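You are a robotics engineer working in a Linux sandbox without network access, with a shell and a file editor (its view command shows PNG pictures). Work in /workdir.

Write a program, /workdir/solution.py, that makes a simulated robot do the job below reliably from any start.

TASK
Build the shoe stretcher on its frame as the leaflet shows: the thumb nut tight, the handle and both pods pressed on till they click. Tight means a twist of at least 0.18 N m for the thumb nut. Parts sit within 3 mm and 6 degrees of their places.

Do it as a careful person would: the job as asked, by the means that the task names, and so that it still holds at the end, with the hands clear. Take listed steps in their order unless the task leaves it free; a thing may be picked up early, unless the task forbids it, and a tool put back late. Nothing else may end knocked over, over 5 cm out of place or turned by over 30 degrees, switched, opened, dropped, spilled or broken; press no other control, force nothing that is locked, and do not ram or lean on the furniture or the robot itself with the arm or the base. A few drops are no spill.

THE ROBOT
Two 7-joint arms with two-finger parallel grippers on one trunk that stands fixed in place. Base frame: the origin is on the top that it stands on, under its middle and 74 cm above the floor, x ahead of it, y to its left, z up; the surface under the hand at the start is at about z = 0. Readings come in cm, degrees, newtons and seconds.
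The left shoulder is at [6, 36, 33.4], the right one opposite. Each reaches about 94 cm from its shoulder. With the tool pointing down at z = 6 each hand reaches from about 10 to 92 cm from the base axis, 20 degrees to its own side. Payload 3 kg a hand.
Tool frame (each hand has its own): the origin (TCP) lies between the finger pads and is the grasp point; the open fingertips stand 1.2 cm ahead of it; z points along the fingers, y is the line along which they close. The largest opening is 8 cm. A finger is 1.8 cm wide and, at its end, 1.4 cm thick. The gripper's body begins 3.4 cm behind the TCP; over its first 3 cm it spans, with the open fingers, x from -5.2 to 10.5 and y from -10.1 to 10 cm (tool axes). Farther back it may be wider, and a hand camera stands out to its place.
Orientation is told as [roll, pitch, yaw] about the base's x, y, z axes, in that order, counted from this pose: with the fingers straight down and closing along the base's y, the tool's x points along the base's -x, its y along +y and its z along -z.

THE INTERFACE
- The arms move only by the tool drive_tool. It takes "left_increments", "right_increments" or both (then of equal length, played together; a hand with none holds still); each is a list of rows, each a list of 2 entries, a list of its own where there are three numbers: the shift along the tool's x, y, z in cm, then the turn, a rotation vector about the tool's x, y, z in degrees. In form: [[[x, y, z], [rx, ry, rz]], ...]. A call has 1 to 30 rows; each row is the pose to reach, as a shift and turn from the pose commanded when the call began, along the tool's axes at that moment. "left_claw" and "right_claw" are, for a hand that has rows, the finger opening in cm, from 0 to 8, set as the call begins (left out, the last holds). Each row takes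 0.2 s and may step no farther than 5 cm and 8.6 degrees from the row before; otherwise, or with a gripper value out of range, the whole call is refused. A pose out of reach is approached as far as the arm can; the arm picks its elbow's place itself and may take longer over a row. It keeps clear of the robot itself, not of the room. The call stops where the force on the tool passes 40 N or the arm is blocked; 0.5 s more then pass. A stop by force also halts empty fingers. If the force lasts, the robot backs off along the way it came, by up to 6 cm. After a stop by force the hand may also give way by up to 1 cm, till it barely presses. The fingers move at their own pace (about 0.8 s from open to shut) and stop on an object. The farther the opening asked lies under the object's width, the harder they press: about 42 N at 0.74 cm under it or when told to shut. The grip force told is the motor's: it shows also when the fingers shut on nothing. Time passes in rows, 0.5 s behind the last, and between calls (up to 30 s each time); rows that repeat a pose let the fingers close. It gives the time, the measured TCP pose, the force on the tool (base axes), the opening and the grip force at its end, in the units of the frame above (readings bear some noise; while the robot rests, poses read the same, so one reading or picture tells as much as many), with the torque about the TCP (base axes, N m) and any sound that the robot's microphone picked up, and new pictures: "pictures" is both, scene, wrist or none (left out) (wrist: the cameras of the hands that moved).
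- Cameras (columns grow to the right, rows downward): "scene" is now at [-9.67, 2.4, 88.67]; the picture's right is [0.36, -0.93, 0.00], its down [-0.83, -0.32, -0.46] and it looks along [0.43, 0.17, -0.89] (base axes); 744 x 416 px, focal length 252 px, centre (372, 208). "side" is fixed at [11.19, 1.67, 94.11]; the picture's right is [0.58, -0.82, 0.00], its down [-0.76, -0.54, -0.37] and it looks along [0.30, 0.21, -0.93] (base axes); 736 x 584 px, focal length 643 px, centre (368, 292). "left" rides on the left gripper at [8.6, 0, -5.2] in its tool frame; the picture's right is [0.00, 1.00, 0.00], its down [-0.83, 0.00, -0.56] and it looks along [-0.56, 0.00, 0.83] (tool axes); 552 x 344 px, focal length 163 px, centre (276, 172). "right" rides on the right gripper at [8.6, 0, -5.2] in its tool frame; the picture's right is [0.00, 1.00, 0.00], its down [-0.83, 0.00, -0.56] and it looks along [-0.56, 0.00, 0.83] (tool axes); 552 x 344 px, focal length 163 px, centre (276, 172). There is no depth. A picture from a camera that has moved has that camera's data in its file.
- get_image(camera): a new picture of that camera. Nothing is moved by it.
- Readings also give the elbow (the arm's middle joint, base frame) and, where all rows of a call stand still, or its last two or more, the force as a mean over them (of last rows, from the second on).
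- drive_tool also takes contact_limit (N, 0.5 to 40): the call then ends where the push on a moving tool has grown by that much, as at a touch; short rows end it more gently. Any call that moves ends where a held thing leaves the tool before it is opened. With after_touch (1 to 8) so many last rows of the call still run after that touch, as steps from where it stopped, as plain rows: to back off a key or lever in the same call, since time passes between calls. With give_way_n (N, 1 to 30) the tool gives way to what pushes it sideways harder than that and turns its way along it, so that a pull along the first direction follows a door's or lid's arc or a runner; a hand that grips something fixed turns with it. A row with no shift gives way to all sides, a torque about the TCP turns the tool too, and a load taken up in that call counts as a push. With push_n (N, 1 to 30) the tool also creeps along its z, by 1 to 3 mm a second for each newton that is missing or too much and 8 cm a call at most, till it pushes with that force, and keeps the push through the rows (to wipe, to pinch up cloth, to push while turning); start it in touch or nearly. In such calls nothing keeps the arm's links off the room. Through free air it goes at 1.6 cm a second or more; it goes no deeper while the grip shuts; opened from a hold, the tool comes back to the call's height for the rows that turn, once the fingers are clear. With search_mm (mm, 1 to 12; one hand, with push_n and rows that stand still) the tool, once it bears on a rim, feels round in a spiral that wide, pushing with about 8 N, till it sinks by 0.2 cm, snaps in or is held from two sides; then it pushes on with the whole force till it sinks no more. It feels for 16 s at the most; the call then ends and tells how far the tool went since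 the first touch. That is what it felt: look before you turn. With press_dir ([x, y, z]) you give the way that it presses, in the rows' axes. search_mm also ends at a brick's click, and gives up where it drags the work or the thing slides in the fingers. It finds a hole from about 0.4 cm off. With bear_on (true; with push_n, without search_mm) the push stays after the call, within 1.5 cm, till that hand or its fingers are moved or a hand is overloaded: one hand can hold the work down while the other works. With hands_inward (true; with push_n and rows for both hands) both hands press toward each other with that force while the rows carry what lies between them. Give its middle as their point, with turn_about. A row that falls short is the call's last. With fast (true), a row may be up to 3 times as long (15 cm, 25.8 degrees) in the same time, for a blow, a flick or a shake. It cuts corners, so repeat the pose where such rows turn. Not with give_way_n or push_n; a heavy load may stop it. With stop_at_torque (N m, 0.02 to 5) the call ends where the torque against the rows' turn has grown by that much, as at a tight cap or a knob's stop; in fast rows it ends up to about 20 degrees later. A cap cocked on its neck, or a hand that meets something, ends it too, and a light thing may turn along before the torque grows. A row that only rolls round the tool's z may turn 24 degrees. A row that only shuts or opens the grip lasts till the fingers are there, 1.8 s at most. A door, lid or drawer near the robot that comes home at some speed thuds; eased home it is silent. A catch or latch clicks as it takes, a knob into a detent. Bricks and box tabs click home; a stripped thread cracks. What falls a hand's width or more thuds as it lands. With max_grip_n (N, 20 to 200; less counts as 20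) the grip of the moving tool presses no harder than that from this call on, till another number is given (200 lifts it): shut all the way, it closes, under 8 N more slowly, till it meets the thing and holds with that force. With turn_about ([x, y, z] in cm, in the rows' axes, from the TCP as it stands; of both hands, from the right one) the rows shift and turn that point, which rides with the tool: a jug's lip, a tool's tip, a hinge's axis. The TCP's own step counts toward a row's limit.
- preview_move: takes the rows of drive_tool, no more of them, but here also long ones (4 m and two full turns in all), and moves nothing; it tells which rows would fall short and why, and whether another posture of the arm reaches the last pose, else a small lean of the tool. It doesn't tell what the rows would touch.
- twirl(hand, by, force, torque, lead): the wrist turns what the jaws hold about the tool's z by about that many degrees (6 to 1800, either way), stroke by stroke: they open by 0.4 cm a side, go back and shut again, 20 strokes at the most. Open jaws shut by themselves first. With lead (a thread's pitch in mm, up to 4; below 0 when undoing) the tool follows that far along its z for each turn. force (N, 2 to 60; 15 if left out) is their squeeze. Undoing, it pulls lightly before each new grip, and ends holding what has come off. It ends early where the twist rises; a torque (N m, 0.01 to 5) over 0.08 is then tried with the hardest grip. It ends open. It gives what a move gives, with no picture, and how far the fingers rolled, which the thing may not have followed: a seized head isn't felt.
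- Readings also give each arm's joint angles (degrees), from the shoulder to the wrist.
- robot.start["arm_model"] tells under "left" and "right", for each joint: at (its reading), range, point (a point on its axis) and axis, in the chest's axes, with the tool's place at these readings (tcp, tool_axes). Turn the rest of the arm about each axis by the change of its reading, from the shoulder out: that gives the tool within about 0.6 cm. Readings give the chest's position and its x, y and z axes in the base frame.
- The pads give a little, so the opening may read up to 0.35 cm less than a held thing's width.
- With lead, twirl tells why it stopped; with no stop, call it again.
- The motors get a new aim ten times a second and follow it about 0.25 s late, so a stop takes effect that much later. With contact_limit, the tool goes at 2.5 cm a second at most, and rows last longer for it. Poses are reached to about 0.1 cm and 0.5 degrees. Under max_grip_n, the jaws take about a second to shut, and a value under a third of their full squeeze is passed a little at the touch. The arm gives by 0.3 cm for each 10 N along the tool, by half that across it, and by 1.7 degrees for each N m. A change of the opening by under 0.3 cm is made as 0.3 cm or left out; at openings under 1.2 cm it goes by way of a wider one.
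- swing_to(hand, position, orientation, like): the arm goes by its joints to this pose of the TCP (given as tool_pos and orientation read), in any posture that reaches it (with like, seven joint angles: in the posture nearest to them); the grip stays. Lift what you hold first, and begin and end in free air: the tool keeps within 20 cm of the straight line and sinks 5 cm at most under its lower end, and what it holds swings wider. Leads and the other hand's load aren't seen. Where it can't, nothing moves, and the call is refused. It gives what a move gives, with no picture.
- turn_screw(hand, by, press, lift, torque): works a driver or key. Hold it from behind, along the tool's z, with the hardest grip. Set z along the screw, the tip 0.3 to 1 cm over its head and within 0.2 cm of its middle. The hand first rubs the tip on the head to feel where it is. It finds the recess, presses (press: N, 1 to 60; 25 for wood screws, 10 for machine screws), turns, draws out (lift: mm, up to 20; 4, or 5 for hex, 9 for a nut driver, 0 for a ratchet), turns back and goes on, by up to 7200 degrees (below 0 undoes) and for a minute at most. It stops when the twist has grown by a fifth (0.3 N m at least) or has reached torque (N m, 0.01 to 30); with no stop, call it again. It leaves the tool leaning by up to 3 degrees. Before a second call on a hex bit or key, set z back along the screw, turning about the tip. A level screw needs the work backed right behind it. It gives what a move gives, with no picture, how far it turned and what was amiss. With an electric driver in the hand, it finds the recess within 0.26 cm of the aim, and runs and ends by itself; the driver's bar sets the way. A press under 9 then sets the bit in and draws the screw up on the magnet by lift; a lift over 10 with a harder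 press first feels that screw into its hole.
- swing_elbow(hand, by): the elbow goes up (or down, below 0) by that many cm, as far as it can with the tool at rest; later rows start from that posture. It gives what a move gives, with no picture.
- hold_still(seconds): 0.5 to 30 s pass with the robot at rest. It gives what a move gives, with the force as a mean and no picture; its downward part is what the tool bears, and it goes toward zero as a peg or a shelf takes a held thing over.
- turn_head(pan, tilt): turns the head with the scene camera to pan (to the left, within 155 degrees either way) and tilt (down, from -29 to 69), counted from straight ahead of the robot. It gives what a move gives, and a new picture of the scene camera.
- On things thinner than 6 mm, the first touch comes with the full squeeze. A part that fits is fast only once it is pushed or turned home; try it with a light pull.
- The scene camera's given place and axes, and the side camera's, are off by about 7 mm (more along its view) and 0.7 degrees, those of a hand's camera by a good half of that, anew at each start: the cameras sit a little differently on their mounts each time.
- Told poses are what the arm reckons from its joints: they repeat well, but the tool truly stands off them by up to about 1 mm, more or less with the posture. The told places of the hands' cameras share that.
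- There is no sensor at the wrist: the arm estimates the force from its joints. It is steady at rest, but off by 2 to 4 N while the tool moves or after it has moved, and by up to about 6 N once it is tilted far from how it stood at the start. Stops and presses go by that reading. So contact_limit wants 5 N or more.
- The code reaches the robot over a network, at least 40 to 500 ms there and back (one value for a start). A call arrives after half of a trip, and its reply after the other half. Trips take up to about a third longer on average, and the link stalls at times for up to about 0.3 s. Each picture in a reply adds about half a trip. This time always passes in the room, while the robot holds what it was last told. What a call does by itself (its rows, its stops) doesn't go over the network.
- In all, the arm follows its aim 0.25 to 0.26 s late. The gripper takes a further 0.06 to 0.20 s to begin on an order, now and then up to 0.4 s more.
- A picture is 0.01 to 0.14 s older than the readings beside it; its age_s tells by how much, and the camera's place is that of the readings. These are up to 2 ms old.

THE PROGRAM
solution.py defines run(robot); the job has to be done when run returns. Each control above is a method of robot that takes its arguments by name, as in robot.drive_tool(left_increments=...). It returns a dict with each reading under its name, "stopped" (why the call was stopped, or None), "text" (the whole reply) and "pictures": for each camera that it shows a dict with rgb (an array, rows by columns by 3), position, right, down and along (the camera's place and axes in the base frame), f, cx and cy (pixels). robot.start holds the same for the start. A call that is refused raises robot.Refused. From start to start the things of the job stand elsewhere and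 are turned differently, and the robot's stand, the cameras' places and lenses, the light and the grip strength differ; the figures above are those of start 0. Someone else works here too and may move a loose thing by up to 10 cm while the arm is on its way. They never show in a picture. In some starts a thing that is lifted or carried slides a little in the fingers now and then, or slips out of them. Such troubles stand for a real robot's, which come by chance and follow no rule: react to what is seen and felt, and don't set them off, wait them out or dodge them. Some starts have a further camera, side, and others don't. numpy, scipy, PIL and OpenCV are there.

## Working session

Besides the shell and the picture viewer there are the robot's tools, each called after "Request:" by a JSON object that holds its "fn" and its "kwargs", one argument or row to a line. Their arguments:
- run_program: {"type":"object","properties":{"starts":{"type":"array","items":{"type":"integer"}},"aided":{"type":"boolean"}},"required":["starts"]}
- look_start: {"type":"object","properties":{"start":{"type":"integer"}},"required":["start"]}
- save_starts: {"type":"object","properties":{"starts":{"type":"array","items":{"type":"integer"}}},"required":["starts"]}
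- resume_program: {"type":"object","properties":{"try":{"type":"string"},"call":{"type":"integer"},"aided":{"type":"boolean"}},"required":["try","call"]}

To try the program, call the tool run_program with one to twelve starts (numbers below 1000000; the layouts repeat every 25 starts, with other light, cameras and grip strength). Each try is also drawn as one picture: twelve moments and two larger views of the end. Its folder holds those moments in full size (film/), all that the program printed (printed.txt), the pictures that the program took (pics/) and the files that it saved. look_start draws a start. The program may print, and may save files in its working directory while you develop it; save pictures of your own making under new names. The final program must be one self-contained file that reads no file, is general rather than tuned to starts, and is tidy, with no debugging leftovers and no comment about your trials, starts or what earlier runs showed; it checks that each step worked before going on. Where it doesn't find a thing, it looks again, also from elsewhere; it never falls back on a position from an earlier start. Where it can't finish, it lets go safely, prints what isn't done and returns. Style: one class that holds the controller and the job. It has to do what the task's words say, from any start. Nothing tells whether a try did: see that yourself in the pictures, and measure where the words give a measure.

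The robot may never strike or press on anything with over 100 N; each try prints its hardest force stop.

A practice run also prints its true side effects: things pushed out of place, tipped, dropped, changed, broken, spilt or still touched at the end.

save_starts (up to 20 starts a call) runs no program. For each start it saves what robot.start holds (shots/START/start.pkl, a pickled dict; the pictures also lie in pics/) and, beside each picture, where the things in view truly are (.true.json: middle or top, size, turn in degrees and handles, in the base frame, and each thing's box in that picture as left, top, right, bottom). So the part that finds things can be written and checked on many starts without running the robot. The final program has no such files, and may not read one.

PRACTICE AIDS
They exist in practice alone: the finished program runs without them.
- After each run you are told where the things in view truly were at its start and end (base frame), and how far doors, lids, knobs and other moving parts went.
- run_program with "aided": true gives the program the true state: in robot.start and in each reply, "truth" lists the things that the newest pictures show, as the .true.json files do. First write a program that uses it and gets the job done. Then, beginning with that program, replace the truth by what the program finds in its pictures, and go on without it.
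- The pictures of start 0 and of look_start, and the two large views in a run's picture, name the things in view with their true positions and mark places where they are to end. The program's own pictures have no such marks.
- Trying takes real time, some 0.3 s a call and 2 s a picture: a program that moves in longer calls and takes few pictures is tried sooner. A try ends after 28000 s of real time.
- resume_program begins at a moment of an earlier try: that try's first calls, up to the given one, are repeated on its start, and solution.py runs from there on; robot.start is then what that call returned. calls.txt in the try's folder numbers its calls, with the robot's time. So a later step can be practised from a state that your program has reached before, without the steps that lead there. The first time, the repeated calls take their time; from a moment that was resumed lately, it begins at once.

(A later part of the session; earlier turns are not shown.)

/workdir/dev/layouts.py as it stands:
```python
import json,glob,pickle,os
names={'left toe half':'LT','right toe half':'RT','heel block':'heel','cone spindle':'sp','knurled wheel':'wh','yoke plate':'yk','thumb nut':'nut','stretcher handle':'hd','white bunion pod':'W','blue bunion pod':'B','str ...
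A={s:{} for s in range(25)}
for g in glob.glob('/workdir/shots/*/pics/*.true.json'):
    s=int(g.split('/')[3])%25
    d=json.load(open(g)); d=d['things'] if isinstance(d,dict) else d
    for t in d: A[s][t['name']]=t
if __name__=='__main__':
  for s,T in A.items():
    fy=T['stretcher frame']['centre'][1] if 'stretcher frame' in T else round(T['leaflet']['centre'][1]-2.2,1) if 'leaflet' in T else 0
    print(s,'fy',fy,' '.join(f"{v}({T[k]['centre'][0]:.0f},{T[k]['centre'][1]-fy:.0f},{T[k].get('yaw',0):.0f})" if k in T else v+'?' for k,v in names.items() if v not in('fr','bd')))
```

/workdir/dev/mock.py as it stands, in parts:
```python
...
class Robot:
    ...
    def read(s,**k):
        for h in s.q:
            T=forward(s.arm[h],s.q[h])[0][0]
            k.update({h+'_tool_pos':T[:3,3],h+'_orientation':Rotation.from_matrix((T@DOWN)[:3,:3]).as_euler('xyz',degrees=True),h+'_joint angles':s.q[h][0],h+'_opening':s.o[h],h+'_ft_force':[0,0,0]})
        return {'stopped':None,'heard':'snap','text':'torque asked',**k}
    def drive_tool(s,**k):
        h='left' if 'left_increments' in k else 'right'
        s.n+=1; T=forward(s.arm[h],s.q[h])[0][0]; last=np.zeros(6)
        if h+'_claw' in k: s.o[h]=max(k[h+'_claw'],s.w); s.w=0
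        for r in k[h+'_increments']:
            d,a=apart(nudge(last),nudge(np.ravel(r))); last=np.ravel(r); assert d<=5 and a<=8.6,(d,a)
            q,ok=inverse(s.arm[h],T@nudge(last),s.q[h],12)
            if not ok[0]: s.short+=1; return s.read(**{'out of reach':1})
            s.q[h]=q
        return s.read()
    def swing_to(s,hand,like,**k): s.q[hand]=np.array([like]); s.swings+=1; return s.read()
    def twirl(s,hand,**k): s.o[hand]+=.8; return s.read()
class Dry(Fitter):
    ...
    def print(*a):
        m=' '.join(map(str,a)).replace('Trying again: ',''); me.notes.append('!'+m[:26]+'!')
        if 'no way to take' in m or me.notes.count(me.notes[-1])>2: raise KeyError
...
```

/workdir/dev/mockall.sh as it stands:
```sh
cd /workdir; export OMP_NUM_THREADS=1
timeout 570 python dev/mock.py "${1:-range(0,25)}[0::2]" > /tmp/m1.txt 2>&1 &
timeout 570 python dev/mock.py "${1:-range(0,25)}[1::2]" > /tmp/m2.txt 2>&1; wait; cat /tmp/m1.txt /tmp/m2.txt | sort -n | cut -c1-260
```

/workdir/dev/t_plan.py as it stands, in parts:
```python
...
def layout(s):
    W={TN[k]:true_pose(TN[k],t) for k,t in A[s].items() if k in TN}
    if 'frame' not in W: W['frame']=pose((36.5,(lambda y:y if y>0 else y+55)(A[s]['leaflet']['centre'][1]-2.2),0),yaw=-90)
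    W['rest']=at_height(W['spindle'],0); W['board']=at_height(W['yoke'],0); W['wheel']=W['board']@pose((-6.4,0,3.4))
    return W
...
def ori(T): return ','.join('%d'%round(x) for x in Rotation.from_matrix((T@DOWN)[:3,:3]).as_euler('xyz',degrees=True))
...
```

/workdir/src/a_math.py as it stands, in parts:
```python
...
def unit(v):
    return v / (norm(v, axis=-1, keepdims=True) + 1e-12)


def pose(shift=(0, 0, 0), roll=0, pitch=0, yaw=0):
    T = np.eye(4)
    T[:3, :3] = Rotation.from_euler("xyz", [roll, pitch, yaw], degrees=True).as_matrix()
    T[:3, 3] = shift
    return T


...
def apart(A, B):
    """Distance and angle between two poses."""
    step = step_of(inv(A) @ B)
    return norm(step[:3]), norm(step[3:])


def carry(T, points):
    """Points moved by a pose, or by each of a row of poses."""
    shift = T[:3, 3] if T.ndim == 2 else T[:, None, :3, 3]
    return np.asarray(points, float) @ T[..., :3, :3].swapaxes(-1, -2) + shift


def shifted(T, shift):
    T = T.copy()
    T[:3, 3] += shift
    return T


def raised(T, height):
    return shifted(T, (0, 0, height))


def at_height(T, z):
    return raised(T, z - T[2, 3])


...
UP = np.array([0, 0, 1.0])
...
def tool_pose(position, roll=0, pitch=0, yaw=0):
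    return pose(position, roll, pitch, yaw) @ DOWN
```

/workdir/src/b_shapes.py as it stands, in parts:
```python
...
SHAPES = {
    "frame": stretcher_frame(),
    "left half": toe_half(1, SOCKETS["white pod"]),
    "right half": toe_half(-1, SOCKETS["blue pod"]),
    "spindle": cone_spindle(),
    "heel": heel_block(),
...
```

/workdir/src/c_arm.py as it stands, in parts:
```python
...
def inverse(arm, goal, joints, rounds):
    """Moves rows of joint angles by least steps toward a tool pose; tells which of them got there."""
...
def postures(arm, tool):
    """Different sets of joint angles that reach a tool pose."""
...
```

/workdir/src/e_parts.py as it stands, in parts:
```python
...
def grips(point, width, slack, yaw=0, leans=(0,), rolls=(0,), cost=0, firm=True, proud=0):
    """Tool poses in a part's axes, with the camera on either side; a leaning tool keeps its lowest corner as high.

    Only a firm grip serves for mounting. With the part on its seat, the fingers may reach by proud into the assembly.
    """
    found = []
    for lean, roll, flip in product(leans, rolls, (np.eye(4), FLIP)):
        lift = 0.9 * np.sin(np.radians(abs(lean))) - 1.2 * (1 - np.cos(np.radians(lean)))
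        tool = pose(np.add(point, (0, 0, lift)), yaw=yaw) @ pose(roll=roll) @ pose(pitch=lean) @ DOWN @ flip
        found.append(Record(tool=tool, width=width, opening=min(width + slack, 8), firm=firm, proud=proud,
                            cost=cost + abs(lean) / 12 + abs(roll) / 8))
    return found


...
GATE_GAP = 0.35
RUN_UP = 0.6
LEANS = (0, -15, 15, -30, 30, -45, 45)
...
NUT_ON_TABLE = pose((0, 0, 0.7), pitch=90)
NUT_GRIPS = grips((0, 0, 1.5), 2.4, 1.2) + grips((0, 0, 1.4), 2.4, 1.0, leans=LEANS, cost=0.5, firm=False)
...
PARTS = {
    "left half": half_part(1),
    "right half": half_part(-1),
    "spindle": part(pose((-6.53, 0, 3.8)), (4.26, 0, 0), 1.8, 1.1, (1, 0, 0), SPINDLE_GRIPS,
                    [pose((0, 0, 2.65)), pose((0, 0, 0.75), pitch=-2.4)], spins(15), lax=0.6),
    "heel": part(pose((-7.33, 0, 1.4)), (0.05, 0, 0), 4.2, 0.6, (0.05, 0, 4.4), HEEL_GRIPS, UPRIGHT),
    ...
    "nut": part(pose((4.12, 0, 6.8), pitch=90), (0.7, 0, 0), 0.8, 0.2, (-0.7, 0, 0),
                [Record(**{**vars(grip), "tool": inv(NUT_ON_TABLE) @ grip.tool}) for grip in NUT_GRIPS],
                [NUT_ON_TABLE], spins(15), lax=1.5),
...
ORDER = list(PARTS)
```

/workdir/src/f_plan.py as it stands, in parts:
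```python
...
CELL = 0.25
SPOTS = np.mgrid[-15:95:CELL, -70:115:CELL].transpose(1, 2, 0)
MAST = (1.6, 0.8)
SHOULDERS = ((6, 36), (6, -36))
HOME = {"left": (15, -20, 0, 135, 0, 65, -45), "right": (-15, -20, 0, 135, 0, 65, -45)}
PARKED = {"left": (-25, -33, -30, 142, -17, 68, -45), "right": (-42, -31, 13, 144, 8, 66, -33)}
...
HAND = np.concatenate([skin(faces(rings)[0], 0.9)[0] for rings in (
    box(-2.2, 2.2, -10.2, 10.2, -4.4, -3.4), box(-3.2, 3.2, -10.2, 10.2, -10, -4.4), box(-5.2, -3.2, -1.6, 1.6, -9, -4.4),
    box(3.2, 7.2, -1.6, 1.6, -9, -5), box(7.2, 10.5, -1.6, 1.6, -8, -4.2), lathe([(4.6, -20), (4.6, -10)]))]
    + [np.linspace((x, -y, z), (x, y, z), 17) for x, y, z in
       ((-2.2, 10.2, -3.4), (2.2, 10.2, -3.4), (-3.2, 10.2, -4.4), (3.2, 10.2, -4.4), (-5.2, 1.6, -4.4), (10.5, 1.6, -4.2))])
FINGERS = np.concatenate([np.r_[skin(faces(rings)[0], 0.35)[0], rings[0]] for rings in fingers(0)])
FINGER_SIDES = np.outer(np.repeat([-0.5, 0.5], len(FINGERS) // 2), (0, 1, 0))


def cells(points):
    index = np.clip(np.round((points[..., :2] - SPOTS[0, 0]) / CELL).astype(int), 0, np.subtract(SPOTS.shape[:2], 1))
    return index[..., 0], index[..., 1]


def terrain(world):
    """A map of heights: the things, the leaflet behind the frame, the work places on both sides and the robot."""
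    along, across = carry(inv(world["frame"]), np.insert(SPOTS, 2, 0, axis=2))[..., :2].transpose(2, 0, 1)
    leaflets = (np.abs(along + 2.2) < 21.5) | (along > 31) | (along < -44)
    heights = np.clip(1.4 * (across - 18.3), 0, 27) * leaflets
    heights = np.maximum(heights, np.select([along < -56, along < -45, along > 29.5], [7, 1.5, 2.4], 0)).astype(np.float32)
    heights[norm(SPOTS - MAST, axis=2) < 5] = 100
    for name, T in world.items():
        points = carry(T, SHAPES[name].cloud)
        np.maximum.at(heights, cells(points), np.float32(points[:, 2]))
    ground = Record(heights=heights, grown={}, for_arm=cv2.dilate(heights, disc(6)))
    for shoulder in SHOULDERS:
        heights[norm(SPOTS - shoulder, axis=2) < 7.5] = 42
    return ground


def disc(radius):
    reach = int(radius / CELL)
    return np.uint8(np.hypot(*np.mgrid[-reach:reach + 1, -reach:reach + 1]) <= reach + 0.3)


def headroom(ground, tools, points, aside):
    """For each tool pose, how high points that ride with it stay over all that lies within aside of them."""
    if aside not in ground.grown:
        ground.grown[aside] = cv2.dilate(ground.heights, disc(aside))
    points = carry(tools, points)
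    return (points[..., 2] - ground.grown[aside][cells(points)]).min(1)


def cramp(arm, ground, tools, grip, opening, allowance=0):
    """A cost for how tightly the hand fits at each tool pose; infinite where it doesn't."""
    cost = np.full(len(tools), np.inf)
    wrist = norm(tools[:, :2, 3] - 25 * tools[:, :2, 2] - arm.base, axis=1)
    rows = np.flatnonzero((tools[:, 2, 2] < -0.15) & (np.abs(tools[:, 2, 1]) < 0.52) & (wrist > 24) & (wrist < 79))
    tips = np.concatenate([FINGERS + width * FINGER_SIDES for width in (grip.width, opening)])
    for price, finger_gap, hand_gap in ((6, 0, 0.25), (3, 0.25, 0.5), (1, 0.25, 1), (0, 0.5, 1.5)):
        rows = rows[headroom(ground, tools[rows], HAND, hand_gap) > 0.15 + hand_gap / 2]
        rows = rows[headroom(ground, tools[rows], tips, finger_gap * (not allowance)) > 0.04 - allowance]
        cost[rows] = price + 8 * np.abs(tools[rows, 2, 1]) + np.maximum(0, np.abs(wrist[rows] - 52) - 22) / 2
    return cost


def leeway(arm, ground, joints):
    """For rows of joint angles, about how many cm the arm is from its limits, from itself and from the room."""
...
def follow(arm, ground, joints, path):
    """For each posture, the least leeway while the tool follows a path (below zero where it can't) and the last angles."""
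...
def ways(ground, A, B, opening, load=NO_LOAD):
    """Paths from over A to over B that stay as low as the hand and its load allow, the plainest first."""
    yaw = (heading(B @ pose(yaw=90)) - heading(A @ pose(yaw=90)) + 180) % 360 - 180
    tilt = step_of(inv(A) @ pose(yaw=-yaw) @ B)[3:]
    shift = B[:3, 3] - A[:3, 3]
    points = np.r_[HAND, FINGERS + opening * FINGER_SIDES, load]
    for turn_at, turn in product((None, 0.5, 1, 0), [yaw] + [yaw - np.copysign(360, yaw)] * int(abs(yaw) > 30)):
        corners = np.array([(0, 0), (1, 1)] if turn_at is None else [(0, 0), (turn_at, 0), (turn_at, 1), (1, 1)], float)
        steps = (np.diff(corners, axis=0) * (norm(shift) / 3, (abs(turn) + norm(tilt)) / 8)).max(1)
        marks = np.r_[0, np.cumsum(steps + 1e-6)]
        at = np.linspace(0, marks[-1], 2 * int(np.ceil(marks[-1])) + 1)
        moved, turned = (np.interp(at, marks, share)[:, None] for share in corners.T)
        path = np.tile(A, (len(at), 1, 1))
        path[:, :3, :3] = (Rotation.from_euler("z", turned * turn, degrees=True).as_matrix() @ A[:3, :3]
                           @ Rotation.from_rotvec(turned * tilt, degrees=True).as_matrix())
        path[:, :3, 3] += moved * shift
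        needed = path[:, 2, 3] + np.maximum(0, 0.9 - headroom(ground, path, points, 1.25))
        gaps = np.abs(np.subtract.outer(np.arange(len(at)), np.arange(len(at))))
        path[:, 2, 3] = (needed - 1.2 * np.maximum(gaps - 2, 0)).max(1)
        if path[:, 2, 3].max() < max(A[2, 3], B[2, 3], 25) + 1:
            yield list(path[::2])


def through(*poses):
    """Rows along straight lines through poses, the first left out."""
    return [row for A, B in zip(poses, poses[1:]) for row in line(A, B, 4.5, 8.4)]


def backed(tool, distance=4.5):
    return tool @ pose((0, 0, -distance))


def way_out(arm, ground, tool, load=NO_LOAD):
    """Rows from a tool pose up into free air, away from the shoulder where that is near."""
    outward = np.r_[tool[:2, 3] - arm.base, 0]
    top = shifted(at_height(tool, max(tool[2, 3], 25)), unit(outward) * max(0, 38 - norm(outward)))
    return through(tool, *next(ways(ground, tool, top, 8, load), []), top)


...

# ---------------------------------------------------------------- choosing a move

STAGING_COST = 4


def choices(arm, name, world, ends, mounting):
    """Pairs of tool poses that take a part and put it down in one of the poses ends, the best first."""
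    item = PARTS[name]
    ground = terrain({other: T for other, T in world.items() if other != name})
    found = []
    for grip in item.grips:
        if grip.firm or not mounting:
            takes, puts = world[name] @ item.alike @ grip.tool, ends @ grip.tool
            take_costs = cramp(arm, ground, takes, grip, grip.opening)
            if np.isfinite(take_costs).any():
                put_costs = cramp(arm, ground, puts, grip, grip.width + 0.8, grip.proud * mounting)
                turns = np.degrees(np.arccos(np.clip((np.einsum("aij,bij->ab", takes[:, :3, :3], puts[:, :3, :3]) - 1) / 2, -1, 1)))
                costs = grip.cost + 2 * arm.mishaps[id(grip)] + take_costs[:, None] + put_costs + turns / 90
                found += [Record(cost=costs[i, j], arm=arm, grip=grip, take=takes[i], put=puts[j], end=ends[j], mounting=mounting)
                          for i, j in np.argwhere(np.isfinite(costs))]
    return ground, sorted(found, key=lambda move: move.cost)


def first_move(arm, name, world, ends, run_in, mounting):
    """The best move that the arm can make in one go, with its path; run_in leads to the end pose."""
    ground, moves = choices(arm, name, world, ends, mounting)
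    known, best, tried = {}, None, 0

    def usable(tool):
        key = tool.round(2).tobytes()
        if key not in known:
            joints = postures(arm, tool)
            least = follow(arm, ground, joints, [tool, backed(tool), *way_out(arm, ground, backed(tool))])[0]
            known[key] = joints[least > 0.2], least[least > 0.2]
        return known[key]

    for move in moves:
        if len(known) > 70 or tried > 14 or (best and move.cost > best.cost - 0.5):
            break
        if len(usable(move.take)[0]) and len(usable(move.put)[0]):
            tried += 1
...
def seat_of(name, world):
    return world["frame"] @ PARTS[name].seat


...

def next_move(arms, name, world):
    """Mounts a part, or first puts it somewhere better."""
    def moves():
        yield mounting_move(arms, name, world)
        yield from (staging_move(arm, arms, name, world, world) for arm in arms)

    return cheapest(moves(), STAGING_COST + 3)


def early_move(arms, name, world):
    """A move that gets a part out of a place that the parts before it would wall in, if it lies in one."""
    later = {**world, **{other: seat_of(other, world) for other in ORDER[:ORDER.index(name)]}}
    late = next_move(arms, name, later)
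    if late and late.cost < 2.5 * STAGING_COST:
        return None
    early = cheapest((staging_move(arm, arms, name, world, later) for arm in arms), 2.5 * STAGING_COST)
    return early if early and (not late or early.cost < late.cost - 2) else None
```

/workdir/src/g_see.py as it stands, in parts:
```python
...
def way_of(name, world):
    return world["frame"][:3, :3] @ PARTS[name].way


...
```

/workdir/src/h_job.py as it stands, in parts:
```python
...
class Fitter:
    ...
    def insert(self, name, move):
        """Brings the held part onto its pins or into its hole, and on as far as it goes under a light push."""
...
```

View /workdir/start0/pics/000_side.png

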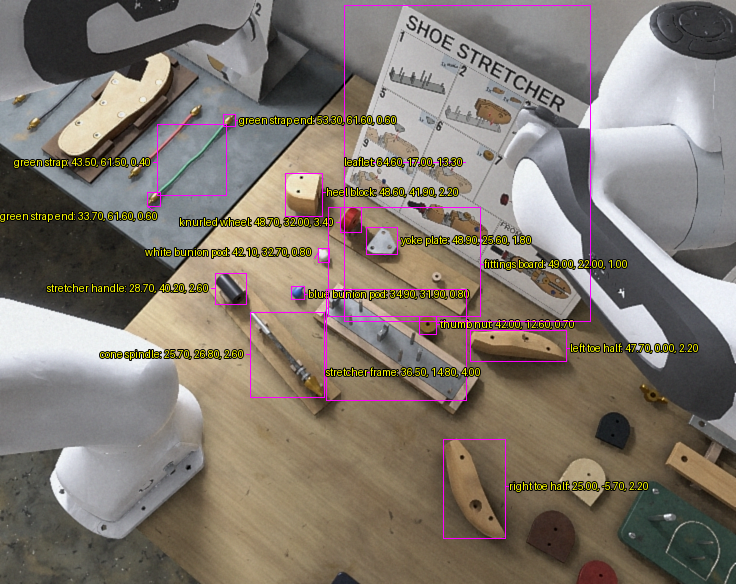

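```bash
cd /workdir && python - <<'E'
s=open('dev/mock.py').read()
s=s.replace("""            s.q[h]=q
        return s.read()""","""            s.q[h]=q
        if 'search_mm' in k: s.q[h]=inverse(s.arm[h],T@pose(1.7*np.array(k['press_dir'])),s.q[h],12)[0]
        return s.read()""")
open('dev/mock.py','w').write(s)
E
python dev/layouts.py; bash dev/mockall.sh
```

```text
0 fy 14.8 LT(48,-15,-60) RT(25,-20,-121) heel(49,27,-63) sp(26,12,77) wh(49,17,92) yk(49,11,-88) nut(42,-2,-20) hd(29,25,77) W(42,18,-110) B(35,17,176)
1 fy 14.8 LT(46,-11,-88) RT(24,-12,-97) heel(39,29,-154) sp(28,11,88) wh(50,21,148) yk(50,14,-89) nut(47,1,96) hd(28,25,88) W(30,-5,-5) B(37,-22,134)
2 fy 9.8 LT(45,-20,-79) RT(22,-18,-98) heel(48,30,6) sp(24,10,87) wh(45,20,97) yk(46,14,-83) nut(29,-8,-125) hd(25,24,87) W(28,11,-11) B(31,-18,84)
3 fy 9.8 LT(52,-14,-90) RT(24,-14,-85) heel(40,28,172) sp(28,15,88) wh(47,19,94) yk(48,13,-86) nut(11,8,-21) hd(29,29,88) W(16,1,-41) B(40,-20,-120)
4 fy 9.8 LT(49,-19,-109) RT(19,-11,-88) heel(46,31,-85) sp(19,9,78) wh(45,18,91) yk(45,12,-89) nut(31,20,9) hd(22,22,78) W(27,-10,-89) B(30,-3,149)
5 fy 9.8 LT(49,-17,-88) RT(16,-8,-119) heel(43,32,-8) sp(28,10,89) wh(45,18,85) yk(45,12,-94) nut(45,25,178) hd(29,23,89) W(50,4,58) B(36,22,5)
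6 fy 29.8 LT(46,-19,-88) RT(27,-19,-75) heel(48,26,108) sp(22,7,113) wh(45,18,90) yk(45,12,-90) nut(36,20,-173) hd(17,19,113) W(35,30,-65) B(39,-15,-28)
7 fy 19.8 LT(50,-21,-91) RT(23,-14,-117) heel(28,31,-106) sp(24,9,112) wh(45,13,92) yk(45,7,-88) nut(49,25,173) hd(18,21,112) W(47,19,-102) B(22,-4,-62)
8 fy 9.8 LT(50,-18,-88) RT(28,-19,-121) heel(34,22,-42) sp(18,7,73) wh(48,19,94) yk(49,12,-86) nut(42,22,-110) hd(22,20,73) W(43,26,123) B(42,-15,-86)
9 fy 9.8 LT(44,-18,-75) RT(26,-21,-111) heel(10,1,-41) sp(27,10,82) wh(47,19,97) yk(48,13,-83) nut(47,-7,127) hd(28,24,82) W(13,-9,-123) B(50,26,9)
10 fy 9.8 LT(49,-20,-80) RT(25,-11,-123) heel(50,28,-163) sp(20,11,72) wh(50,17,87) yk(49,11,-93) nut(38,20,-173) hd(25,24,72) W(32,16,111) B(43,13,123)
11 fy 9.8 LT(48,-17,-105) RT(19,-12,-53) heel(32,31,-164) sp(23,8,79) wh(49,22,85) yk(48,15,-95) nut(37,19,85) hd(26,22,79) W(29,-10,-165) B(43,-5,150)
12 fy 9.8 LT(44,-16,-88) RT(23,-11,-117) heel(35,25,-174) sp(20,7,76) wh(47,19,95) yk(48,12,-85) nut(31,18,-150) hd(23,21,76) W(32,-17,-106) B(38,19,7)
13 fy 9.8 LT(43,-15,-90) RT(20,-14,-100) heel(35,19,-138) sp(17,5,66) wh(44,23,101) yk(45,17,-79) nut(42,31,-81) hd(23,18,66) W(54,26,7) B(62,28,-135)
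14 fy 14.8 LT(48,-19,-77) RT(18,-12,-78) heel(53,29,-37) sp(25,5,89) wh(49,19,79) yk(48,13,-101) nut(46,-6,-88) hd(26,19,89) W(32,0,-134) B(12,-1,-59)
15 fy 9.8 LT(48,-20,-90) RT(22,-17,-89) heel(34,26,-118) sp(22,4,98) wh(48,19,90) yk(48,12,-90) nut(30,-7,-25) hd(20,18,98) W(52,6,149) B(38,17,154)
16 fy -35.2 LT(49,34,-115) RT(20,44,-70) heel(39,75,16) sp(23,63,108) wh(49,73,84) yk(49,66,-89) nut(34,38,-153) hd(19,76,108) W(42,66,-117) B(50,80,-91)
17 fy 9.8 LT(50,-14,-104) RT(26,-8,-97) heel(39,24,124) sp(27,12,99) wh(49,18,93) yk(50,11,-87) nut(54,33,42) hd(25,26,99) W(41,17,137) B(31,-0,120)
18 fy 9.8 LT(50,-12,-101) RT(27,-11,-64) heel(52,30,-166) sp(28,11,98) wh(50,20,90) yk(50,14,-90) nut(42,24,-71) hd(26,24,98) W(17,0,-8) B(34,20,93)
19 fy 9.8 LT(43,-21,-91) RT(27,-16,-73) heel(32,18,144) sp(20,8,79) wh(49,18,91) yk(49,12,-89) nut(41,16,148) hd(23,22,79) W(30,1,34) B(30,26,112)
20 fy -25.2 LT(50,40,-96) RT(15,46,-82) heel(38,78,73) sp(22,64,96) wh(49,73,92) yk(49,67,-88) nut(35,34,-17) hd(21,78,96) W(21,86,-31) B(49,80,-52)
21 fy 9.8 LT(49,-21,-78) RT(28,-18,-72) heel(30,30,-100) sp(26,6,90) wh(44,22,100) yk(45,16,-80) nut(49,-5,165) hd(26,20,90) W(20,-7,-22) B(37,22,-54)
22 fy 9.8 LT(49,-20,-105) RT(24,-16,-86) heel(47,28,0) sp(27,12,98) wh(48,18,91) yk(48,12,-89) nut(21,-4,-39) hd(25,26,98) W(33,-22,-37) B(42,8,116)
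23 fy 14.8 LT(52,-15,-88) RT(29,-14,-84) heel(36,26,44) sp(23,6,104) wh(46,19,92) yk(46,13,-88) nut(33,35,44) hd(20,19,104) W(30,15,-79) B(38,-19,110)
24 fy -15.2 LT(52,41,-90) RT(30,36,-90) heel(10,81,64) sp(21,60,96) wh(47,73,98) yk(48,66,-82) nut(38,81,145) hd(19,73,96) W(27,70,-3) B(44,31,30)
0 bl*11 le5 ri0 SP*8 sp0 he0 yo7 !there is no way to take th! | calls 82 swings 9 short 0 49s
1 le0 ri0 SP*5 sp0 he1 yo2 nu1 wh3 ha4 wh*12 WH3 bl1 | calls 145 swings 23 short 0 47s
2 WH*13 le0 ri0 SP5 he1 yo0 nu3 wh0 ha*5 ha0 wh5 bl*8 BL3 | calls 149 swings 18 short 0 58s
3 !there is no way to take th! | calls 2 swings 0 short 0 15s
4 le1 ri0 SP3 he0 yo2 NU0 wh0 ha*6 ha0 wh4 bl*14 bl4 | calls 138 swings 14 short 0 61s
5 wh*16 LE*14 le1 ri*4 ri0 SP2 he1 yo1 nu1 wh0 ha6 wh*7 wh3 bl*12 bl4 | calls 168 swings 16 short 0 121s
6 le0 ri2 sp*15 !no way to a pose was found! SP*16 !no way to a pose was found! SP*16 !no way to a pose was found! | calls 52 swings 2 short 20 32s
7 le1 ri0 SP*7 sp1 !no way to a pose was found! SP0 !no way to a pose was found! SP0 !no way to a pose was found! | calls 62 swings 9 short 0 34s
8 LE*13 le1 ri0 SP3 he2 yo2 nu1 wh3 HA*5 ha1 wh4 BL4 | calls 143 swings 30 short 0 34s
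9 wh*10 le0 ri0 SP3 HE*6 he1 yo2 nu0 wh0 ha4 wh3 !no way to a pose was found! wh3 !no way to a pose was found! wh3 !no way to a pose was found! | calls 123 swings 10 short 0 24s
10 WH*11 le8 ri0 SP*7 sp0 he1 yo2 nu0 wh2 ha5 wh6 bl*13 bl4 | calls 153 swings 16 short 0 52s
11 le2 ri0 SP5 he2 yo7 nu0 wh2 ha7 wh3 bl*13 BL4 | calls 129 swings 7 short 0 33s
12 le0 ri0 SP5 he2 yo2 NU0 wh0 ha*4 ha0 wh7 bl7 | calls 129 swings 21 short 0 23s
13 bl*15 le0 ri0 SP5 he*7 he0 yo0 nu0 wh0 ha*7 ha1 wh*11 wh3 BL4 | calls 164 swings 26 short 0 51s
14 le*6 le0 !there is no way to take th! | calls 23 swings 0 short 0 44s
15 bl*14 le2 ri0 SP2 he2 yo2 nu*6 nu0 wh2 ha*6 ha0 wh*14 wh2 BL5 | calls 160 swings 15 short 0 41s
16 le0 ri1 SP*9 sp2 he1 yo2 nu0 wh3 ha*6 ha1 wh*12 wh3 bl*10 bl3 | calls 164 swings 20 short 1 35s
17 le*15 le1 ri1 SP4 he2 yo7 nu0 wh3 ha*5 ha0 wh*11 wh2 bl*20 BL4 | calls 158 swings 17 short 0 77s
18 !there is no way to take th! | calls 2 swings 0 short 0 5s
19 le0 ri0 SP6 HE1 yo7 nu0 wh3 ha*6 ha0 WH*11 wh3 BL*10 bl4 | calls 150 swings 26 short 0 42s
20 LE*19 le1 RI1 sp15 he2 yo2 nu0 wh3 ha3 wh4 bl*6 bl1 | calls 148 swings 17 short 0 29s
21 le5 ri0 SP2 he4 yo0 nu0 wh0 ha*5 ha0 wh*8 wh4 bl*13 bl5 | calls 148 swings 13 short 0 50s
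22 le0 ri0 SP5 he1 yo3 nu0 wh0 ha*4 ha0 wh7 bl*19 BL3 | calls 135 swings 8 short 0 46s
23 WH*8 !there is no way to take th! | calls 14 swings 4 short 0 17s
24 wh*8 !there is no way to take th! | calls 12 swings 0 short 0 7s
```

```bash
cd /workdir && export OMP_NUM_THREADS=1; (python dev/mock.py "[6,9]" v > /tmp/a.txt &  python dev/mock.py "[7]" v > /tmp/b.txt; wait); cut -c1-330 /tmp/a.txt /tmp/b.txt; python - <<'E'
exec(open('/workdir/dev/t_plan.py').read().split("if __name__")[0])
for a in arms: print(a.low,a.high,a.point.round(1).tolist())
W=layout(14); W['left half']=seat_of('left half',W)
for a in arms:
    g,m=choices(a,'right half',W,raised(seat_of('right half',W),2.9)[None],True)
    print(a.hand,len(m))
    for mv in m[:4]:
        j=postures(a,mv.take); print(mv.cost,mv.take[:3,3],ori(mv.take),len(j),leeway(a,g,j)[:8] if len(j) else '', follow(a,g,j,[mv.take,backed(mv.take),*way_out(a,g,backed(mv.take))])[0][:8])
E
```

```text
FAIL put_down left held True [[-72. -24. 123. 172.  -9.  35.  -6.]] [23.28 32.32  3.8 ] -> [24.44 13.75  4.17] 0,43,0 tops [[-20.0, -4.0, 57.0, 134.0, 27.0, 85.0, 25.0], [-42.0, -10.0, 79.0, 133.0, 31.0, 88.0, 21.0]] [1.5 1.5] swings 0 short 4
FAIL put_down left held True [[-72. -24. 123. 172.  -9.  35.  -6.]] [23.28 32.32  3.8 ] -> [23.28 32.32  5.8 ] 21,43,-52 tops [[-79.0, 14.0, 110.0, 138.0, -44.0, 88.0, -6.0], [-88.0, 10.0, 119.0, 139.0, -42.0, 86.0, -9.0]] [0.29 0.11] swings 0 short 8
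FAIL park left held True [[-72. -24. 123. 172.  -9.  35.  -6.]] [23.28 32.32  3.8 ] -> [26.36 69.92 36.22] 0,0,-1 tops [[-124.0, -51.0, 52.0, 140.0, 39.0, 80.0, -93.0], [-114.0, -43.0, 46.0, 141.0, 31.0, 74.0, -86.0]] [1.5 1.5] swings 0 short 14
FAIL park left held True [[-72. -24. 123. 172.  -9.  35.  -6.]] [23.28 32.32  3.8 ] -> [26.36 69.92 36.22] 0,0,-1 tops [[-124.0, -51.0, 52.0, 140.0, 39.0, 80.0, -93.0], [-114.0, -43.0, 46.0, 141.0, 31.0, 74.0, -86.0]] [1.5 1.5] swings 0 short 20
6 le0 ri2 sp*15 !no way to a pose was found! SP*16 !no way to a pose was found! SP*16 !no way to a pose was found! | calls 52 swings 2 short 20 19s
FAIL pick left held False [[-64. -31.  56. 152.  69.  83.  40.]] [43.14 27.95 25.02] -> [19.3  -1.33  5.88] 0,-16,60 tops [[-29.0, 42.0, 110.0, 141.0, -47.0, 80.0, -190.0], [-30.0, 40.0, 110.0, 141.0, -46.0, 79.0, -191.0]] [1.5 1.5] swings 0 short 0
FAIL pick left held False [[-64. -31.  56. 152.  69.  83.  40.]] [43.14 27.95 25.02] -> [19.3  -1.33  5.88] 0,-16,60 tops [[-29.0, 42.0, 110.0, 141.0, -47.0, 80.0, -190.0], [-30.0, 40.0, 110.0, 141.0, -46.0, 79.0, -191.0]] [1.5 1.5] swings 0 short 0
FAIL pick left held False [[-64. -31.  56. 152.  69.  83.  40.]] [43.14 27.95 25.02] -> [19.3  -1.33  5.88] 0,-16,60 tops [[-29.0, 42.0, 110.0, 141.0, -47.0, 80.0, -190.0], [-30.0, 40.0, 110.0, 141.0, -46.0, 79.0, -191.0]] [1.5 1.5] swings 0 short 0
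9 wh*10 le0 ri0 SP3 HE*6 he1 yo2 nu0 wh0 ha4 wh3 !no way to a pose was found! wh3 !no way to a pose was found! wh3 !no way to a pose was found! | calls 123 swings 10 short 0 18s
FAIL insert left held True [[ 16. -37.  52. 155.  36.  53. -21.]] [21.15  1.16 25.  ] -> [36.5  25.73  7.17] 0,0,-90 tops [[-32.0, -35.0, 52.0, 154.0, 34.0, 55.0, -97.0], [-27.0, -32.0, 47.0, 154.0, 29.0, 53.0, -93.0]] [1.08 0.88] swings 0 short 0
FAIL put_down left held True [[ 16. -37.  52. 155.  36.  53. -21.]] [21.15  1.16 25.  ] -> [20.76  2.05  3.39] 0,-2,-60 tops [[-62.0, 37.0, 127.0, 155.0, -37.0, 54.0, 35.0], [-65.0, 35.0, 130.0, 155.0, -35.0, 52.0, 33.0]] [1.5 1.5] swings 0 short 0
FAIL park left held True [[ 16. -37.  52. 155.  36.  53. -21.]] [21.15  1.16 25.  ] -> [26.36 69.92 36.22] 0,0,-1 tops [[-124.0, -51.0, 52.0, 140.0, 39.0, 80.0, -93.0], [-114.0, -43.0, 46.0, 141.0, 31.0, 74.0, -86.0]] [1.5 1.5] swings 0 short 0
FAIL park left held True [[ 16. -37.  52. 155.  36.  53. -21.]] [21.15  1.16 25.  ] -> [26.36 69.92 36.22] 0,0,-1 tops [[-124.0, -51.0, 52.0, 140.0, 39.0, 80.0, -93.0], [-114.0, -43.0, 46.0, 141.0, 31.0, 74.0, -86.0]] [1.5 1.5] swings 0 short 0
7 le1 ri0 SP*7 sp1 !no way to a pose was found! SP0 !no way to a pose was found! SP0 !no way to a pose was found! | calls 62 swings 9 short 0 24s
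[-164.  -99. -164.    6. -164.  -33. -209.] [164.  99. 164. 174. 164. 179. 119.] [[6.0, 36.0, 33.4], [6.0, 36.0, 33.4], [-5.7, 31.6, 62.4], [1.4, 34.3, 65.7], [36.2, 47.4, 53.0], [36.2, 47.4, 53.0], [44.4, 50.5, 42.3]]
[-164.  -99. -164.    6. -164.  -33. -209.] [164.  99. 164. 174. 164. 179. 119.] [[6.0, -36.0, 33.4], [6.0, -36.0, 33.4], [11.4, -32.2, 64.3], [17.6, -27.1, 62.6], [46.3, -3.0, 50.8], [46.3, -3.0, 50.8], [53.1, 2.6, 40.1]]
left 12
3.1333333333333333 [17.7   1.62  2.  ] 0,0,-78 38 [-82.19   4.03   4.69   5.16   5.01 -82.19   3.9  -82.19] [-82.19 -73.99 -74.06   3.     2.82 -82.19 -73.99 -82.19]
3.1333333333333333 [17.7   1.62  2.  ] 0,0,102 40 [  4.42   5.25 -84.5    5.14   5.36   3.47 -84.5    3.76] [-74.     3.   -84.5    3.     3.   -73.99 -84.5  -73.99]
3.3833333333333337 [18.18  0.08  1.89] 0,15,-78 40 [-80.41   6.69   7.09   7.19   7.14 -80.77   6.48   6.74] [-80.41 -71.86 -69.3    3.   -66.91 -80.77 -76.15 -71.83]
3.3833333333333337 [18.18  0.08  1.89] 0,-15,102 25 [6.76 7.51 7.03 7.59 6.59 6.47 6.86 6.7 ] [-71.82   3.   -69.37   3.   -76.08 -76.16 -71.77 -71.86]
right 12
3.1333333333333333 [17.7   1.62  2.  ] 0,0,-78 41 [  5.64   6.52 -84.49   6.17   6.54 -84.49   4.98 -84.49] [ -9.     3.   -84.49   3.     3.   -84.49  -9.   -84.49]
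3.1333333333333333 [17.7   1.62  2.  ] 0,0,102 40 [  4.64   5.36   6.15   6.32   6.35 -84.49   4.64   5.38] [  3.     3.     3.     3.     3.   -84.49   3.     3.  ]
3.3833333333333337 [18.18  0.08  1.89] 0,15,-78 27 [  3.23  -0.03  -0.02   0.06 -84.72   2.49   2.16   0.04] [  1.64  -9.    -9.     0.06 -84.72   1.55  -9.    -9.  ]
3.3833333333333337 [18.18  0.08  1.89] 0,-15,102 26 [3.11 2.76 1.86 3.13 2.7  2.11 2.71 2.22] [ 0.93  1.38 -9.    2.21  1.18  2.11  1.08 -9.  ]
```

```bash
cd /workdir && cp -r src /tmp/src_ctx6 && python - <<'E'
import re
s=open('src/f_plan.py').read()

# terrain with walls
a=s.index('def terrain(world):'); b=s.index('def disc(radius):')
s=s[:a]+'''def relief(things, heights=0):
    """A map of heights with some things on it."""
    heights = np.zeros(SPOTS.shape[:2], np.float32) + np.float32(heights)
    for name, T in things.items():
        points = carry(T, SHAPES[name].cloud)
        np.maximum.at(heights, cells(points), np.float32(points[:, 2]))
    return Record(heights=heights, grown={}, for_arm=cv2.dilate(np.maximum(heights, MAST), disc(6)))


def terrain(world, without=None):
    """The relief of the things, of the leaflet behind the frame and of the work places on both sides."""
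    along, across = carry(inv(world["frame"]), np.insert(SPOTS, 2, 0, axis=2))[..., :2].transpose(2, 0, 1)
    leaflets = np.clip(1.4 * (across - 18.3), 0, 27) * ((np.abs(along + 2.2) < 21.5) | (along > 31) | (along < -44))
    neighbours = np.select([along < -56, along < -45, along > 29.5], [7, 1.5, 2.4], 0)
    return relief({name: T for name, T in world.items() if name != without}, np.maximum(leaflets, neighbours))


'''+s[b:]
s=s.replace('''MAST = (1.6, 0.8)
SHOULDERS = ((6, 36), (6, -36))
''','''MAST = np.float32(100 * (norm(SPOTS - (1.6, 0.8), axis=2) < 5))
TRUNK = np.maximum(MAST, 42 * (norm(np.abs(SPOTS - (6, 0)) - (0, 36), axis=2) < 7.8))
''')
s=s.replace("ground.grown[aside] = cv2.dilate(ground.heights, disc(aside))","ground.grown[aside] = np.maximum(cv2.dilate(ground.heights, disc(aside)), TRUNK)")
s=s.replace('''    rows = np.flatnonzero((tools[:, 2, 2] < -0.15) & (np.abs(tools[:, 2, 1]) < 0.52) & (wrist > 24) & (wrist < 79))
    tips = np.concatenate([FINGERS + width * FINGER_SIDES for width in (grip.width, opening)])
''','''    rows = np.flatnonzero((tools[:, 2, 2] < -0.15) & (wrist > 24) & (wrist < 79))
    rows = rows[tools[rows, 2, 3] - 3.4 * tools[rows, 2, 2] > 10 * np.abs(tools[rows, 2, 1])]
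    tips = np.r_[finger_points(width), finger_points(opening)]
''')
s=s.replace("def cramp(arm, ground, tools, grip, opening, allowance=0):","def cramp(arm, ground, tools, width, opening, allowance=0):")
s=s.replace('''FINGER_SIDES = np.outer(np.repeat([-0.5, 0.5], len(FINGERS) // 2), (0, 1, 0))
''','''

def finger_points(opening):
    return FINGERS + np.outer(np.repeat([-0.5, 0.5], len(FINGERS) // 2), (0, opening, 0))
''')
s=s.replace("FINGERS + opening * FINGER_SIDES","finger_points(opening)")
s=s.replace('''    """Rows from a tool pose up into free air, away from the shoulder where that is near."""
    outward = np.r_[tool[:2, 3] - arm.base, 0]
    top = shifted(at_height(tool, max(tool[2, 3], 25)), unit(outward) * max(0, 38 - norm(outward)))
''','''    """Rows from a tool pose up into free air, away from the shoulder and the mast where these are near."""
    outward = np.r_[tool[:2, 3] - arm.base, 0]
    top = shifted(at_height(tool, max(tool[2, 3], 25)), unit(outward) * max(0, 38 - norm(outward)))
    top[0, 3] = max(top[0, 3], 32)
''')

a=s.index('# ---------------------------------------------------------------- choosing a move')
s=s[:a]+'''# ---------------------------------------------------------------- choosing a move

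STAGING_COST = 4
SHOVING_COST = 7
RIGHTING_COST = 12


def workable(arm, ground, moves, ways_of):
    """The best of some moves that the arm can make in one go, with its path and the postures that it may begin in."""
    known, best, tried = {}, None, 0

    def usable(tool):
        key = tool.round(2).tobytes()
        if key not in known:
            joints = postures(arm, tool)
            least = follow(arm, ground, joints, [tool, backed(tool), *way_out(arm, ground, backed(tool))])[0]
            least *= headroom(ground, np.array([backed(tool, 2), backed(tool)]), HAND, 0.25).min() > 0.2
            known[key] = joints[least > 0.3], least[least > 0.3]
        return known[key]

    for move in sorted(moves, key=lambda move: move.cost):
        if move.cost == np.inf or len(known) > 70 or tried > 14 or (best and move.cost > best.cost - 0.5):
            break
        if len(usable(move.take)[0]) and len(usable(move.put)[0]):
            tried += 1
            for way in ways_of(move):
                move.path = through(move.take, *way, move.put, backed(move.put)) + way_out(arm, ground, backed(move.put))
                joints, least = usable(move.take)
                least = np.minimum(least, follow(arm, ground, joints, move.path)[0])
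                if least.max() > 0.3:
                    move.cost += 4 * max(0, 1.2 - least.max())
                    move.arm, move.postures = arm, joints[least > 0.3]
                    best = move if not best or move.cost < best.cost else best
                    break
    return best


def carrying(ground, name, run_in):
    """Gives the ways of a move that lifts a part; run_in leads to its last pose."""
    def ways_of(move):
        before = shifted(move.put, -run_in)
        return ([*way, before] for way in ways(ground, move.take, before, move.grip.width, carry(move.grip.holds, SHAPES[name].hull)))

    return ways_of


def turns_between(takes, puts):
    return np.degrees(np.arccos(np.clip((np.einsum("aij,bij->ab", takes[:, :3, :3], puts[:, :3, :3]) - 1) / 2, -1, 1)))


def placing_move(arm, name, world, ends, run_in, kind):
    """Takes a part by one of its grips and brings it to one of the poses ends."""
    item, ground, mounting, moves = PARTS[name], terrain(world, name), kind == "mount", []
    for grip in item.grips:
        if grip.firm or not mounting:
            takes, puts = world[name] @ item.alike @ grip.tool, ends @ grip.tool
            take_costs = cramp(arm, ground, takes, grip.width, grip.opening)
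            if np.isfinite(take_costs).any():
                put_costs = cramp(arm, ground, puts, grip.width, grip.width + 0.8, grip.proud * mounting)
                costs = grip.cost + 2 * arm.mishaps[id(grip)] + take_costs[:, None] + put_costs + turns_between(takes, puts) / 90
                moves += [Record(kind=kind, cost=costs[i, j], grip=grip, take=takes[i], put=puts[j], end=ends[j])
                          for i, j in np.argwhere(np.isfinite(costs))]
    return workable(arm, ground, moves, carrying(ground, name, run_in))


def seat_of(name, world):
    return world["frame"] @ PARTS[name].seat


def cheapest(moves, good_enough):
    """The best of some moves, or the first that is good enough; they are worked out only as far as needed."""
    best = None
    for move in filter(None, moves):
        best = move if not best or move.cost < best.cost else best
        if best.cost < good_enough:
            break
    return best


def mounting_move(arms, name, world):
    item = PARTS[name]
    ends = raised(seat_of(name, world), item.drop) @ item.alike
    run_in = way_of(name, world) * (item.gate + GATE_GAP + RUN_UP - item.drop)
    return cheapest((placing_move(arm, name, world, ends, run_in, "mount") for arm in arms), 2.5)


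def roomy_spots(arm, name, world):
    """Places on the table to put a part down, the roomiest near by first."""
    heights = np.maximum(terrain(world, name).heights, TRUNK)
    heights[np.abs(SPOTS[..., 1] - world["frame"][1, 3]) > 34] += 1
    low, high = (cv2.distanceTransform(np.uint8(heights < top), cv2.DIST_L2, 5) * CELL for top in (0.1, 4.5))
    merit = (np.minimum(low - SHAPES[name].radius, 5) + np.minimum(high, 14) / 2 - norm(SPOTS - world[name][:2, 3], axis=2) / 12
             - np.maximum(np.abs(norm(SPOTS - arm.base, axis=2) - 50) - 18, 0) / 2 - np.maximum(18 - SPOTS[..., 0], 0))
    for _ in range(3):
        spot = SPOTS.reshape(-1, 2)[merit.argmax()]
        yield np.r_[spot, 0]
        merit[norm(SPOTS - spot, axis=2) < 12] = -99


def staging_move(arm, arms, name, world, later):
    """A move to a roomy place from which the part can be mounted in the later world; its cost counts both."""
    stance = shifted(PARTS[name].stances[-1], -SHAPES[name].centre * (1, 1, 0))
    for spot in roomy_spots(arm, name, world):
        ends = np.array([pose(spot, yaw=yaw) @ stance for yaw in range(0, 360, 20)])
        while len(ends) and (move := placing_move(arm, name, world, ends, -2 * UP, "stage")):
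            if then := mounting_move(arms, name, {**later, name: move.end}):
                move.cost += then.cost + STAGING_COST
                return move
            ends = ends[[apart(end, move.end)[1] > 50 for end in ends]]
    return None


def taking_costs(arms, ground, name, poses):
    """How hard it is to get hold of a part at each of some poses."""
    item = PARTS[name]
    spun = (poses[:, None] @ item.alike).reshape(-1, 4, 4)
    costs = [grip.cost + STAGING_COST * (not grip.firm) + cramp(arm, ground, spun @ grip.tool, grip.width, grip.opening)
             for arm, grip in product(arms, item.grips)]
    return np.min(costs, 0).reshape(len(poses), -1).min(1)


def prods(name, T, bearing):
    """Tool poses with the fingertips just behind a part, and their grips. Spread fingers keep it from turning."""
    shape, alone, way = SHAPES[name], relief({name: T}), pose(yaw=bearing)[:3, 0]
    hull = carry(T, shape.hull)
    spread = min(0.35 * np.ptp(hull @ np.cross(UP, way)), 5)
    for (opening, yaw), lean, share in product(((spread, 0), (spread, 180), *product([0], range(0, 360, 90))), LEANS, (0.1, 0.4)):
        tool, tips = tool_pose(carry(T, shape.centre), pitch=lean, yaw=bearing + yaw), finger_points(opening)
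        tool = raised(tool, 0.1 + share * hull[:, 2].max() - carry(tool, tips)[:, 2].min())
        row = np.array([shifted(tool, -way * back) for back in np.arange(shape.radius + 5, 0, -0.25)])
        if first := np.argmax(headroom(alone, row, tips, 0.5) < 0.05):
            yield row[first - 1], Record(tool=inv(T) @ row[first - 1], opening=opening, cost=abs(lean) / 20 + 2 * share + (not opening))


def shoving_move(arm, arms, name, world):
    """Slides a part that lies on the table to where it is easier to take."""
    shape, T, moves = SHAPES[name], world[name], []
    ground, whole = terrain(world, name), terrain(world)
    for bearing in range(0, 360, 30) if carry(T, shape.hull)[:, 2].min() < 0.25 else ():
        slides = np.outer(np.arange(1, 9), pose(yaw=bearing)[:3, 0])
        ends = np.array([shifted(T, slide) for slide in slides])
        free = np.cumprod(headroom(ground, ends, shape.hull, 0) > -0.2).sum()
        if free < 4:
            continue
        costs = taking_costs(arms, ground, name, ends[1:free])
        for k, cost in enumerate(np.maximum.reduce([costs[:-2], costs[1:-1], costs[2:]]), 2):
            if k % 2 == 0 and cost < np.inf:
                for take, grip in prods(name, T, bearing):
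                    path = np.array([shifted(take, slides[k] * share) for share in (0.3, 0.7, 1.1)])
                    tight = max(*cramp(arm, whole, take[None], grip.opening, grip.opening), *cramp(arm, ground, path, grip.opening, grip.opening))
                    moves.append(Record(kind="shove", cost=SHOVING_COST + cost + k / 3 + grip.cost + tight, grip=grip,
                                        take=take, put=path[-1], end=ends[k]))
    return workable(arm, ground, moves, lambda move: [[]])


'''+'''def next_move(arms, name, world):
    """Mounts a part, or first brings it somewhere better."""
    def moves():
        yield mounting_move(arms, name, world)
        yield from (staging_move(arm, arms, name, world, world) for arm in arms)

    best = cheapest(moves(), STAGING_COST + 3)
    if best and best.cost < SHOVING_COST + 5:
        return best
    return cheapest([best, *(shoving_move(arm, arms, name, world) for arm in arms)], 0)


'''+s[s.index('def early_move'):]
open('src/f_plan.py','w').write(s)
s=open('src/e_parts.py').read()
s=s.replace("Record(tool=tool, width=width,","Record(tool=tool, holds=inv(tool), width=width,")
s=s.replace('''[Record(**{**vars(grip), "tool": inv(NUT_ON_TABLE) @ grip.tool}) for grip in NUT_GRIPS]''','''[Record(**{**vars(grip), "tool": inv(NUT_ON_TABLE) @ grip.tool, "holds": grip.holds @ NUT_ON_TABLE}) for grip in NUT_GRIPS]''')
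open('src/e_parts.py','w').write(s)
E
cat > dev/t_shove.py <<'E'
exec(open('/workdir/dev/t_plan.py').read().split("if __name__")[0])
for k,n in eval(sys.argv[1]):
    W=layout(k)
    for o in ORDER[:ORDER.index(n)]: W[o]=seat_of(o,W)
    for a in arms:
        t=time.time(); m=shoving_move(a,arms,n,W)
        print(k,n,a.hand,m and ('%.1f'%m.cost,m.take[:3,3],ori(m.take),m.end[:3,3]-W[n][:3,3],round(m.grip.opening,1)),'%.0fs'%(time.time()-t),flush=True)
E
export OMP_NUM_THREADS=1; python dev/t_shove.py "[(3,'left half'),(18,'left half'),(23,'left half'),(24,'left half'),(0,'nut'),(8,'left half')]"
```

```text
3 left half left ('13.1', array([52.3 ,  5.97,  3.01]), '0,0,0', array([ 0., -7.,  0.]), 0) 4s
3 left half right ('13.1', array([52.3 ,  5.97,  3.01]), '0,0,0', array([ 0., -7.,  0.]), 0) 4s
18 left half left ('14.5', array([53.71, -1.99,  3.2 ]), '0,-15,0', array([-3.,  0.,  0.]), np.float64(4.8)) 5s
18 left half right ('14.5', array([53.71, -1.99,  3.2 ]), '0,-15,0', array([-3.,  0.,  0.]), np.float64(4.8)) 5s
23 left half left ('10.6', array([54.31, -0.49,  3.2 ]), '0,-15,0', array([-7.,  0.,  0.]), np.float64(4.9)) 5s
23 left half right ('10.6', array([54.31, -0.49,  3.2 ]), '0,-15,0', array([-7.,  0.,  0.]), np.float64(4.9)) 5s
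24 left half left ('13.1', array([52.3 , 35.97,  3.01]), '0,0,0', array([ 0., -7.,  0.]), 0) 3s
24 left half right ('17.1', array([55.11, 25.91,  3.2 ]), '0,-15,0', array([-7.,  0.,  0.]), np.float64(4.9)) 3s
0 nut left None 5s
0 nut right None 5s
8 left half left ('12.5', array([46.09, -0.56,  3.2 ]), '0,15,120', array([ 1.5, -2.6,  0. ]), np.float64(3.0)) 5s
8 left half right ('12.5', array([46.09, -0.56,  3.2 ]), '0,15,120', array([ 1.5, -2.6,  0. ]), np.float64(3.0)) 5s
```

```bash
cd /workdir && export OMP_NUM_THREADS=1; python - <<'E'
exec(open('/workdir/dev/t_plan.py').read().split("if __name__")[0])
W=layout(0); n='nut'
for later in (0,1):
    if later:
        for o in ORDER[:ORDER.index(n)]: W[o]=seat_of(o,W)
    g=terrain(W,n); it=PARTS[n]
    print(later,W[n][:3,3], W['board'][:3,3])
    for gr in it.grips:
        tk=W[n]@it.alike@gr.tool
        h=headroom(g,tk,HAND,.25); f=headroom(g,tk,np.r_[finger_points(gr.width),finger_points(gr.opening)],0)
        i=np.argmax(np.minimum(h-.27,f-.04)); print('  ',ori(tk[i]),h[i].round(2),f[i].round(2),cramp(arms[0],g,tk,gr.width,gr.opening).min(),end=';')
    print()
    m=next_move(arms,n,W); print(m and (m.kind,m.cost))
E
```

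```text
0 [42.  12.6  0.7] [48.9 25.6  0. ]
   0,0,165 -0.2 0.35 inf;   0,0,165 -0.2 0.35 inf;   0,0,165 -0.3 0.25 inf;   0,0,165 -0.3 0.25 inf;   0,-15,-165 -0.05 0.25 inf;   0,15,15 -0.05 0.25 inf;   0,15,15 -0.05 0.25 inf;   0,-15,-165 -0.05 0.25 inf;   0,-30,-150 -0.43 -0.48 inf;   0,30,15 0.3 -0.24 inf;   0,30,15 0.3 -0.24 inf;   0,-30,-150 -0.43 -0.48 inf;   0,-45,135 -2.77 -1.14 inf;   0,45,30 -0.72 -0.3 inf;   0,45,30 -0.72 -0.3 inf;   0,-45,150 -2.77 -0.74 inf;
('shove', np.float64(22.883333333333333))
1 [42.  12.6  0.7] [48.9 25.6  0. ]
   0,0,0 -0.6 0.35 inf;   0,0,0 -0.6 0.35 inf;   0,0,0 -0.7 0.25 inf;   0,0,0 -0.7 0.25 inf;   0,-15,-165 -0.41 0.25 inf;   0,15,15 -0.47 0.25 inf;   0,15,15 -0.47 0.25 inf;   0,-15,-165 -0.41 0.25 inf;   0,-30,-165 -0.68 -0.24 inf;   0,30,15 0.78 -0.24 inf;   0,30,15 0.78 -0.24 inf;   0,-30,-165 -0.68 -0.24 inf;   0,-45,-180 -3.17 -1.93 inf;   0,45,15 -0.98 0.13 inf;   0,45,15 -0.98 0.13 inf;   0,-45,180 -3.17 -1.93 inf;
None
```

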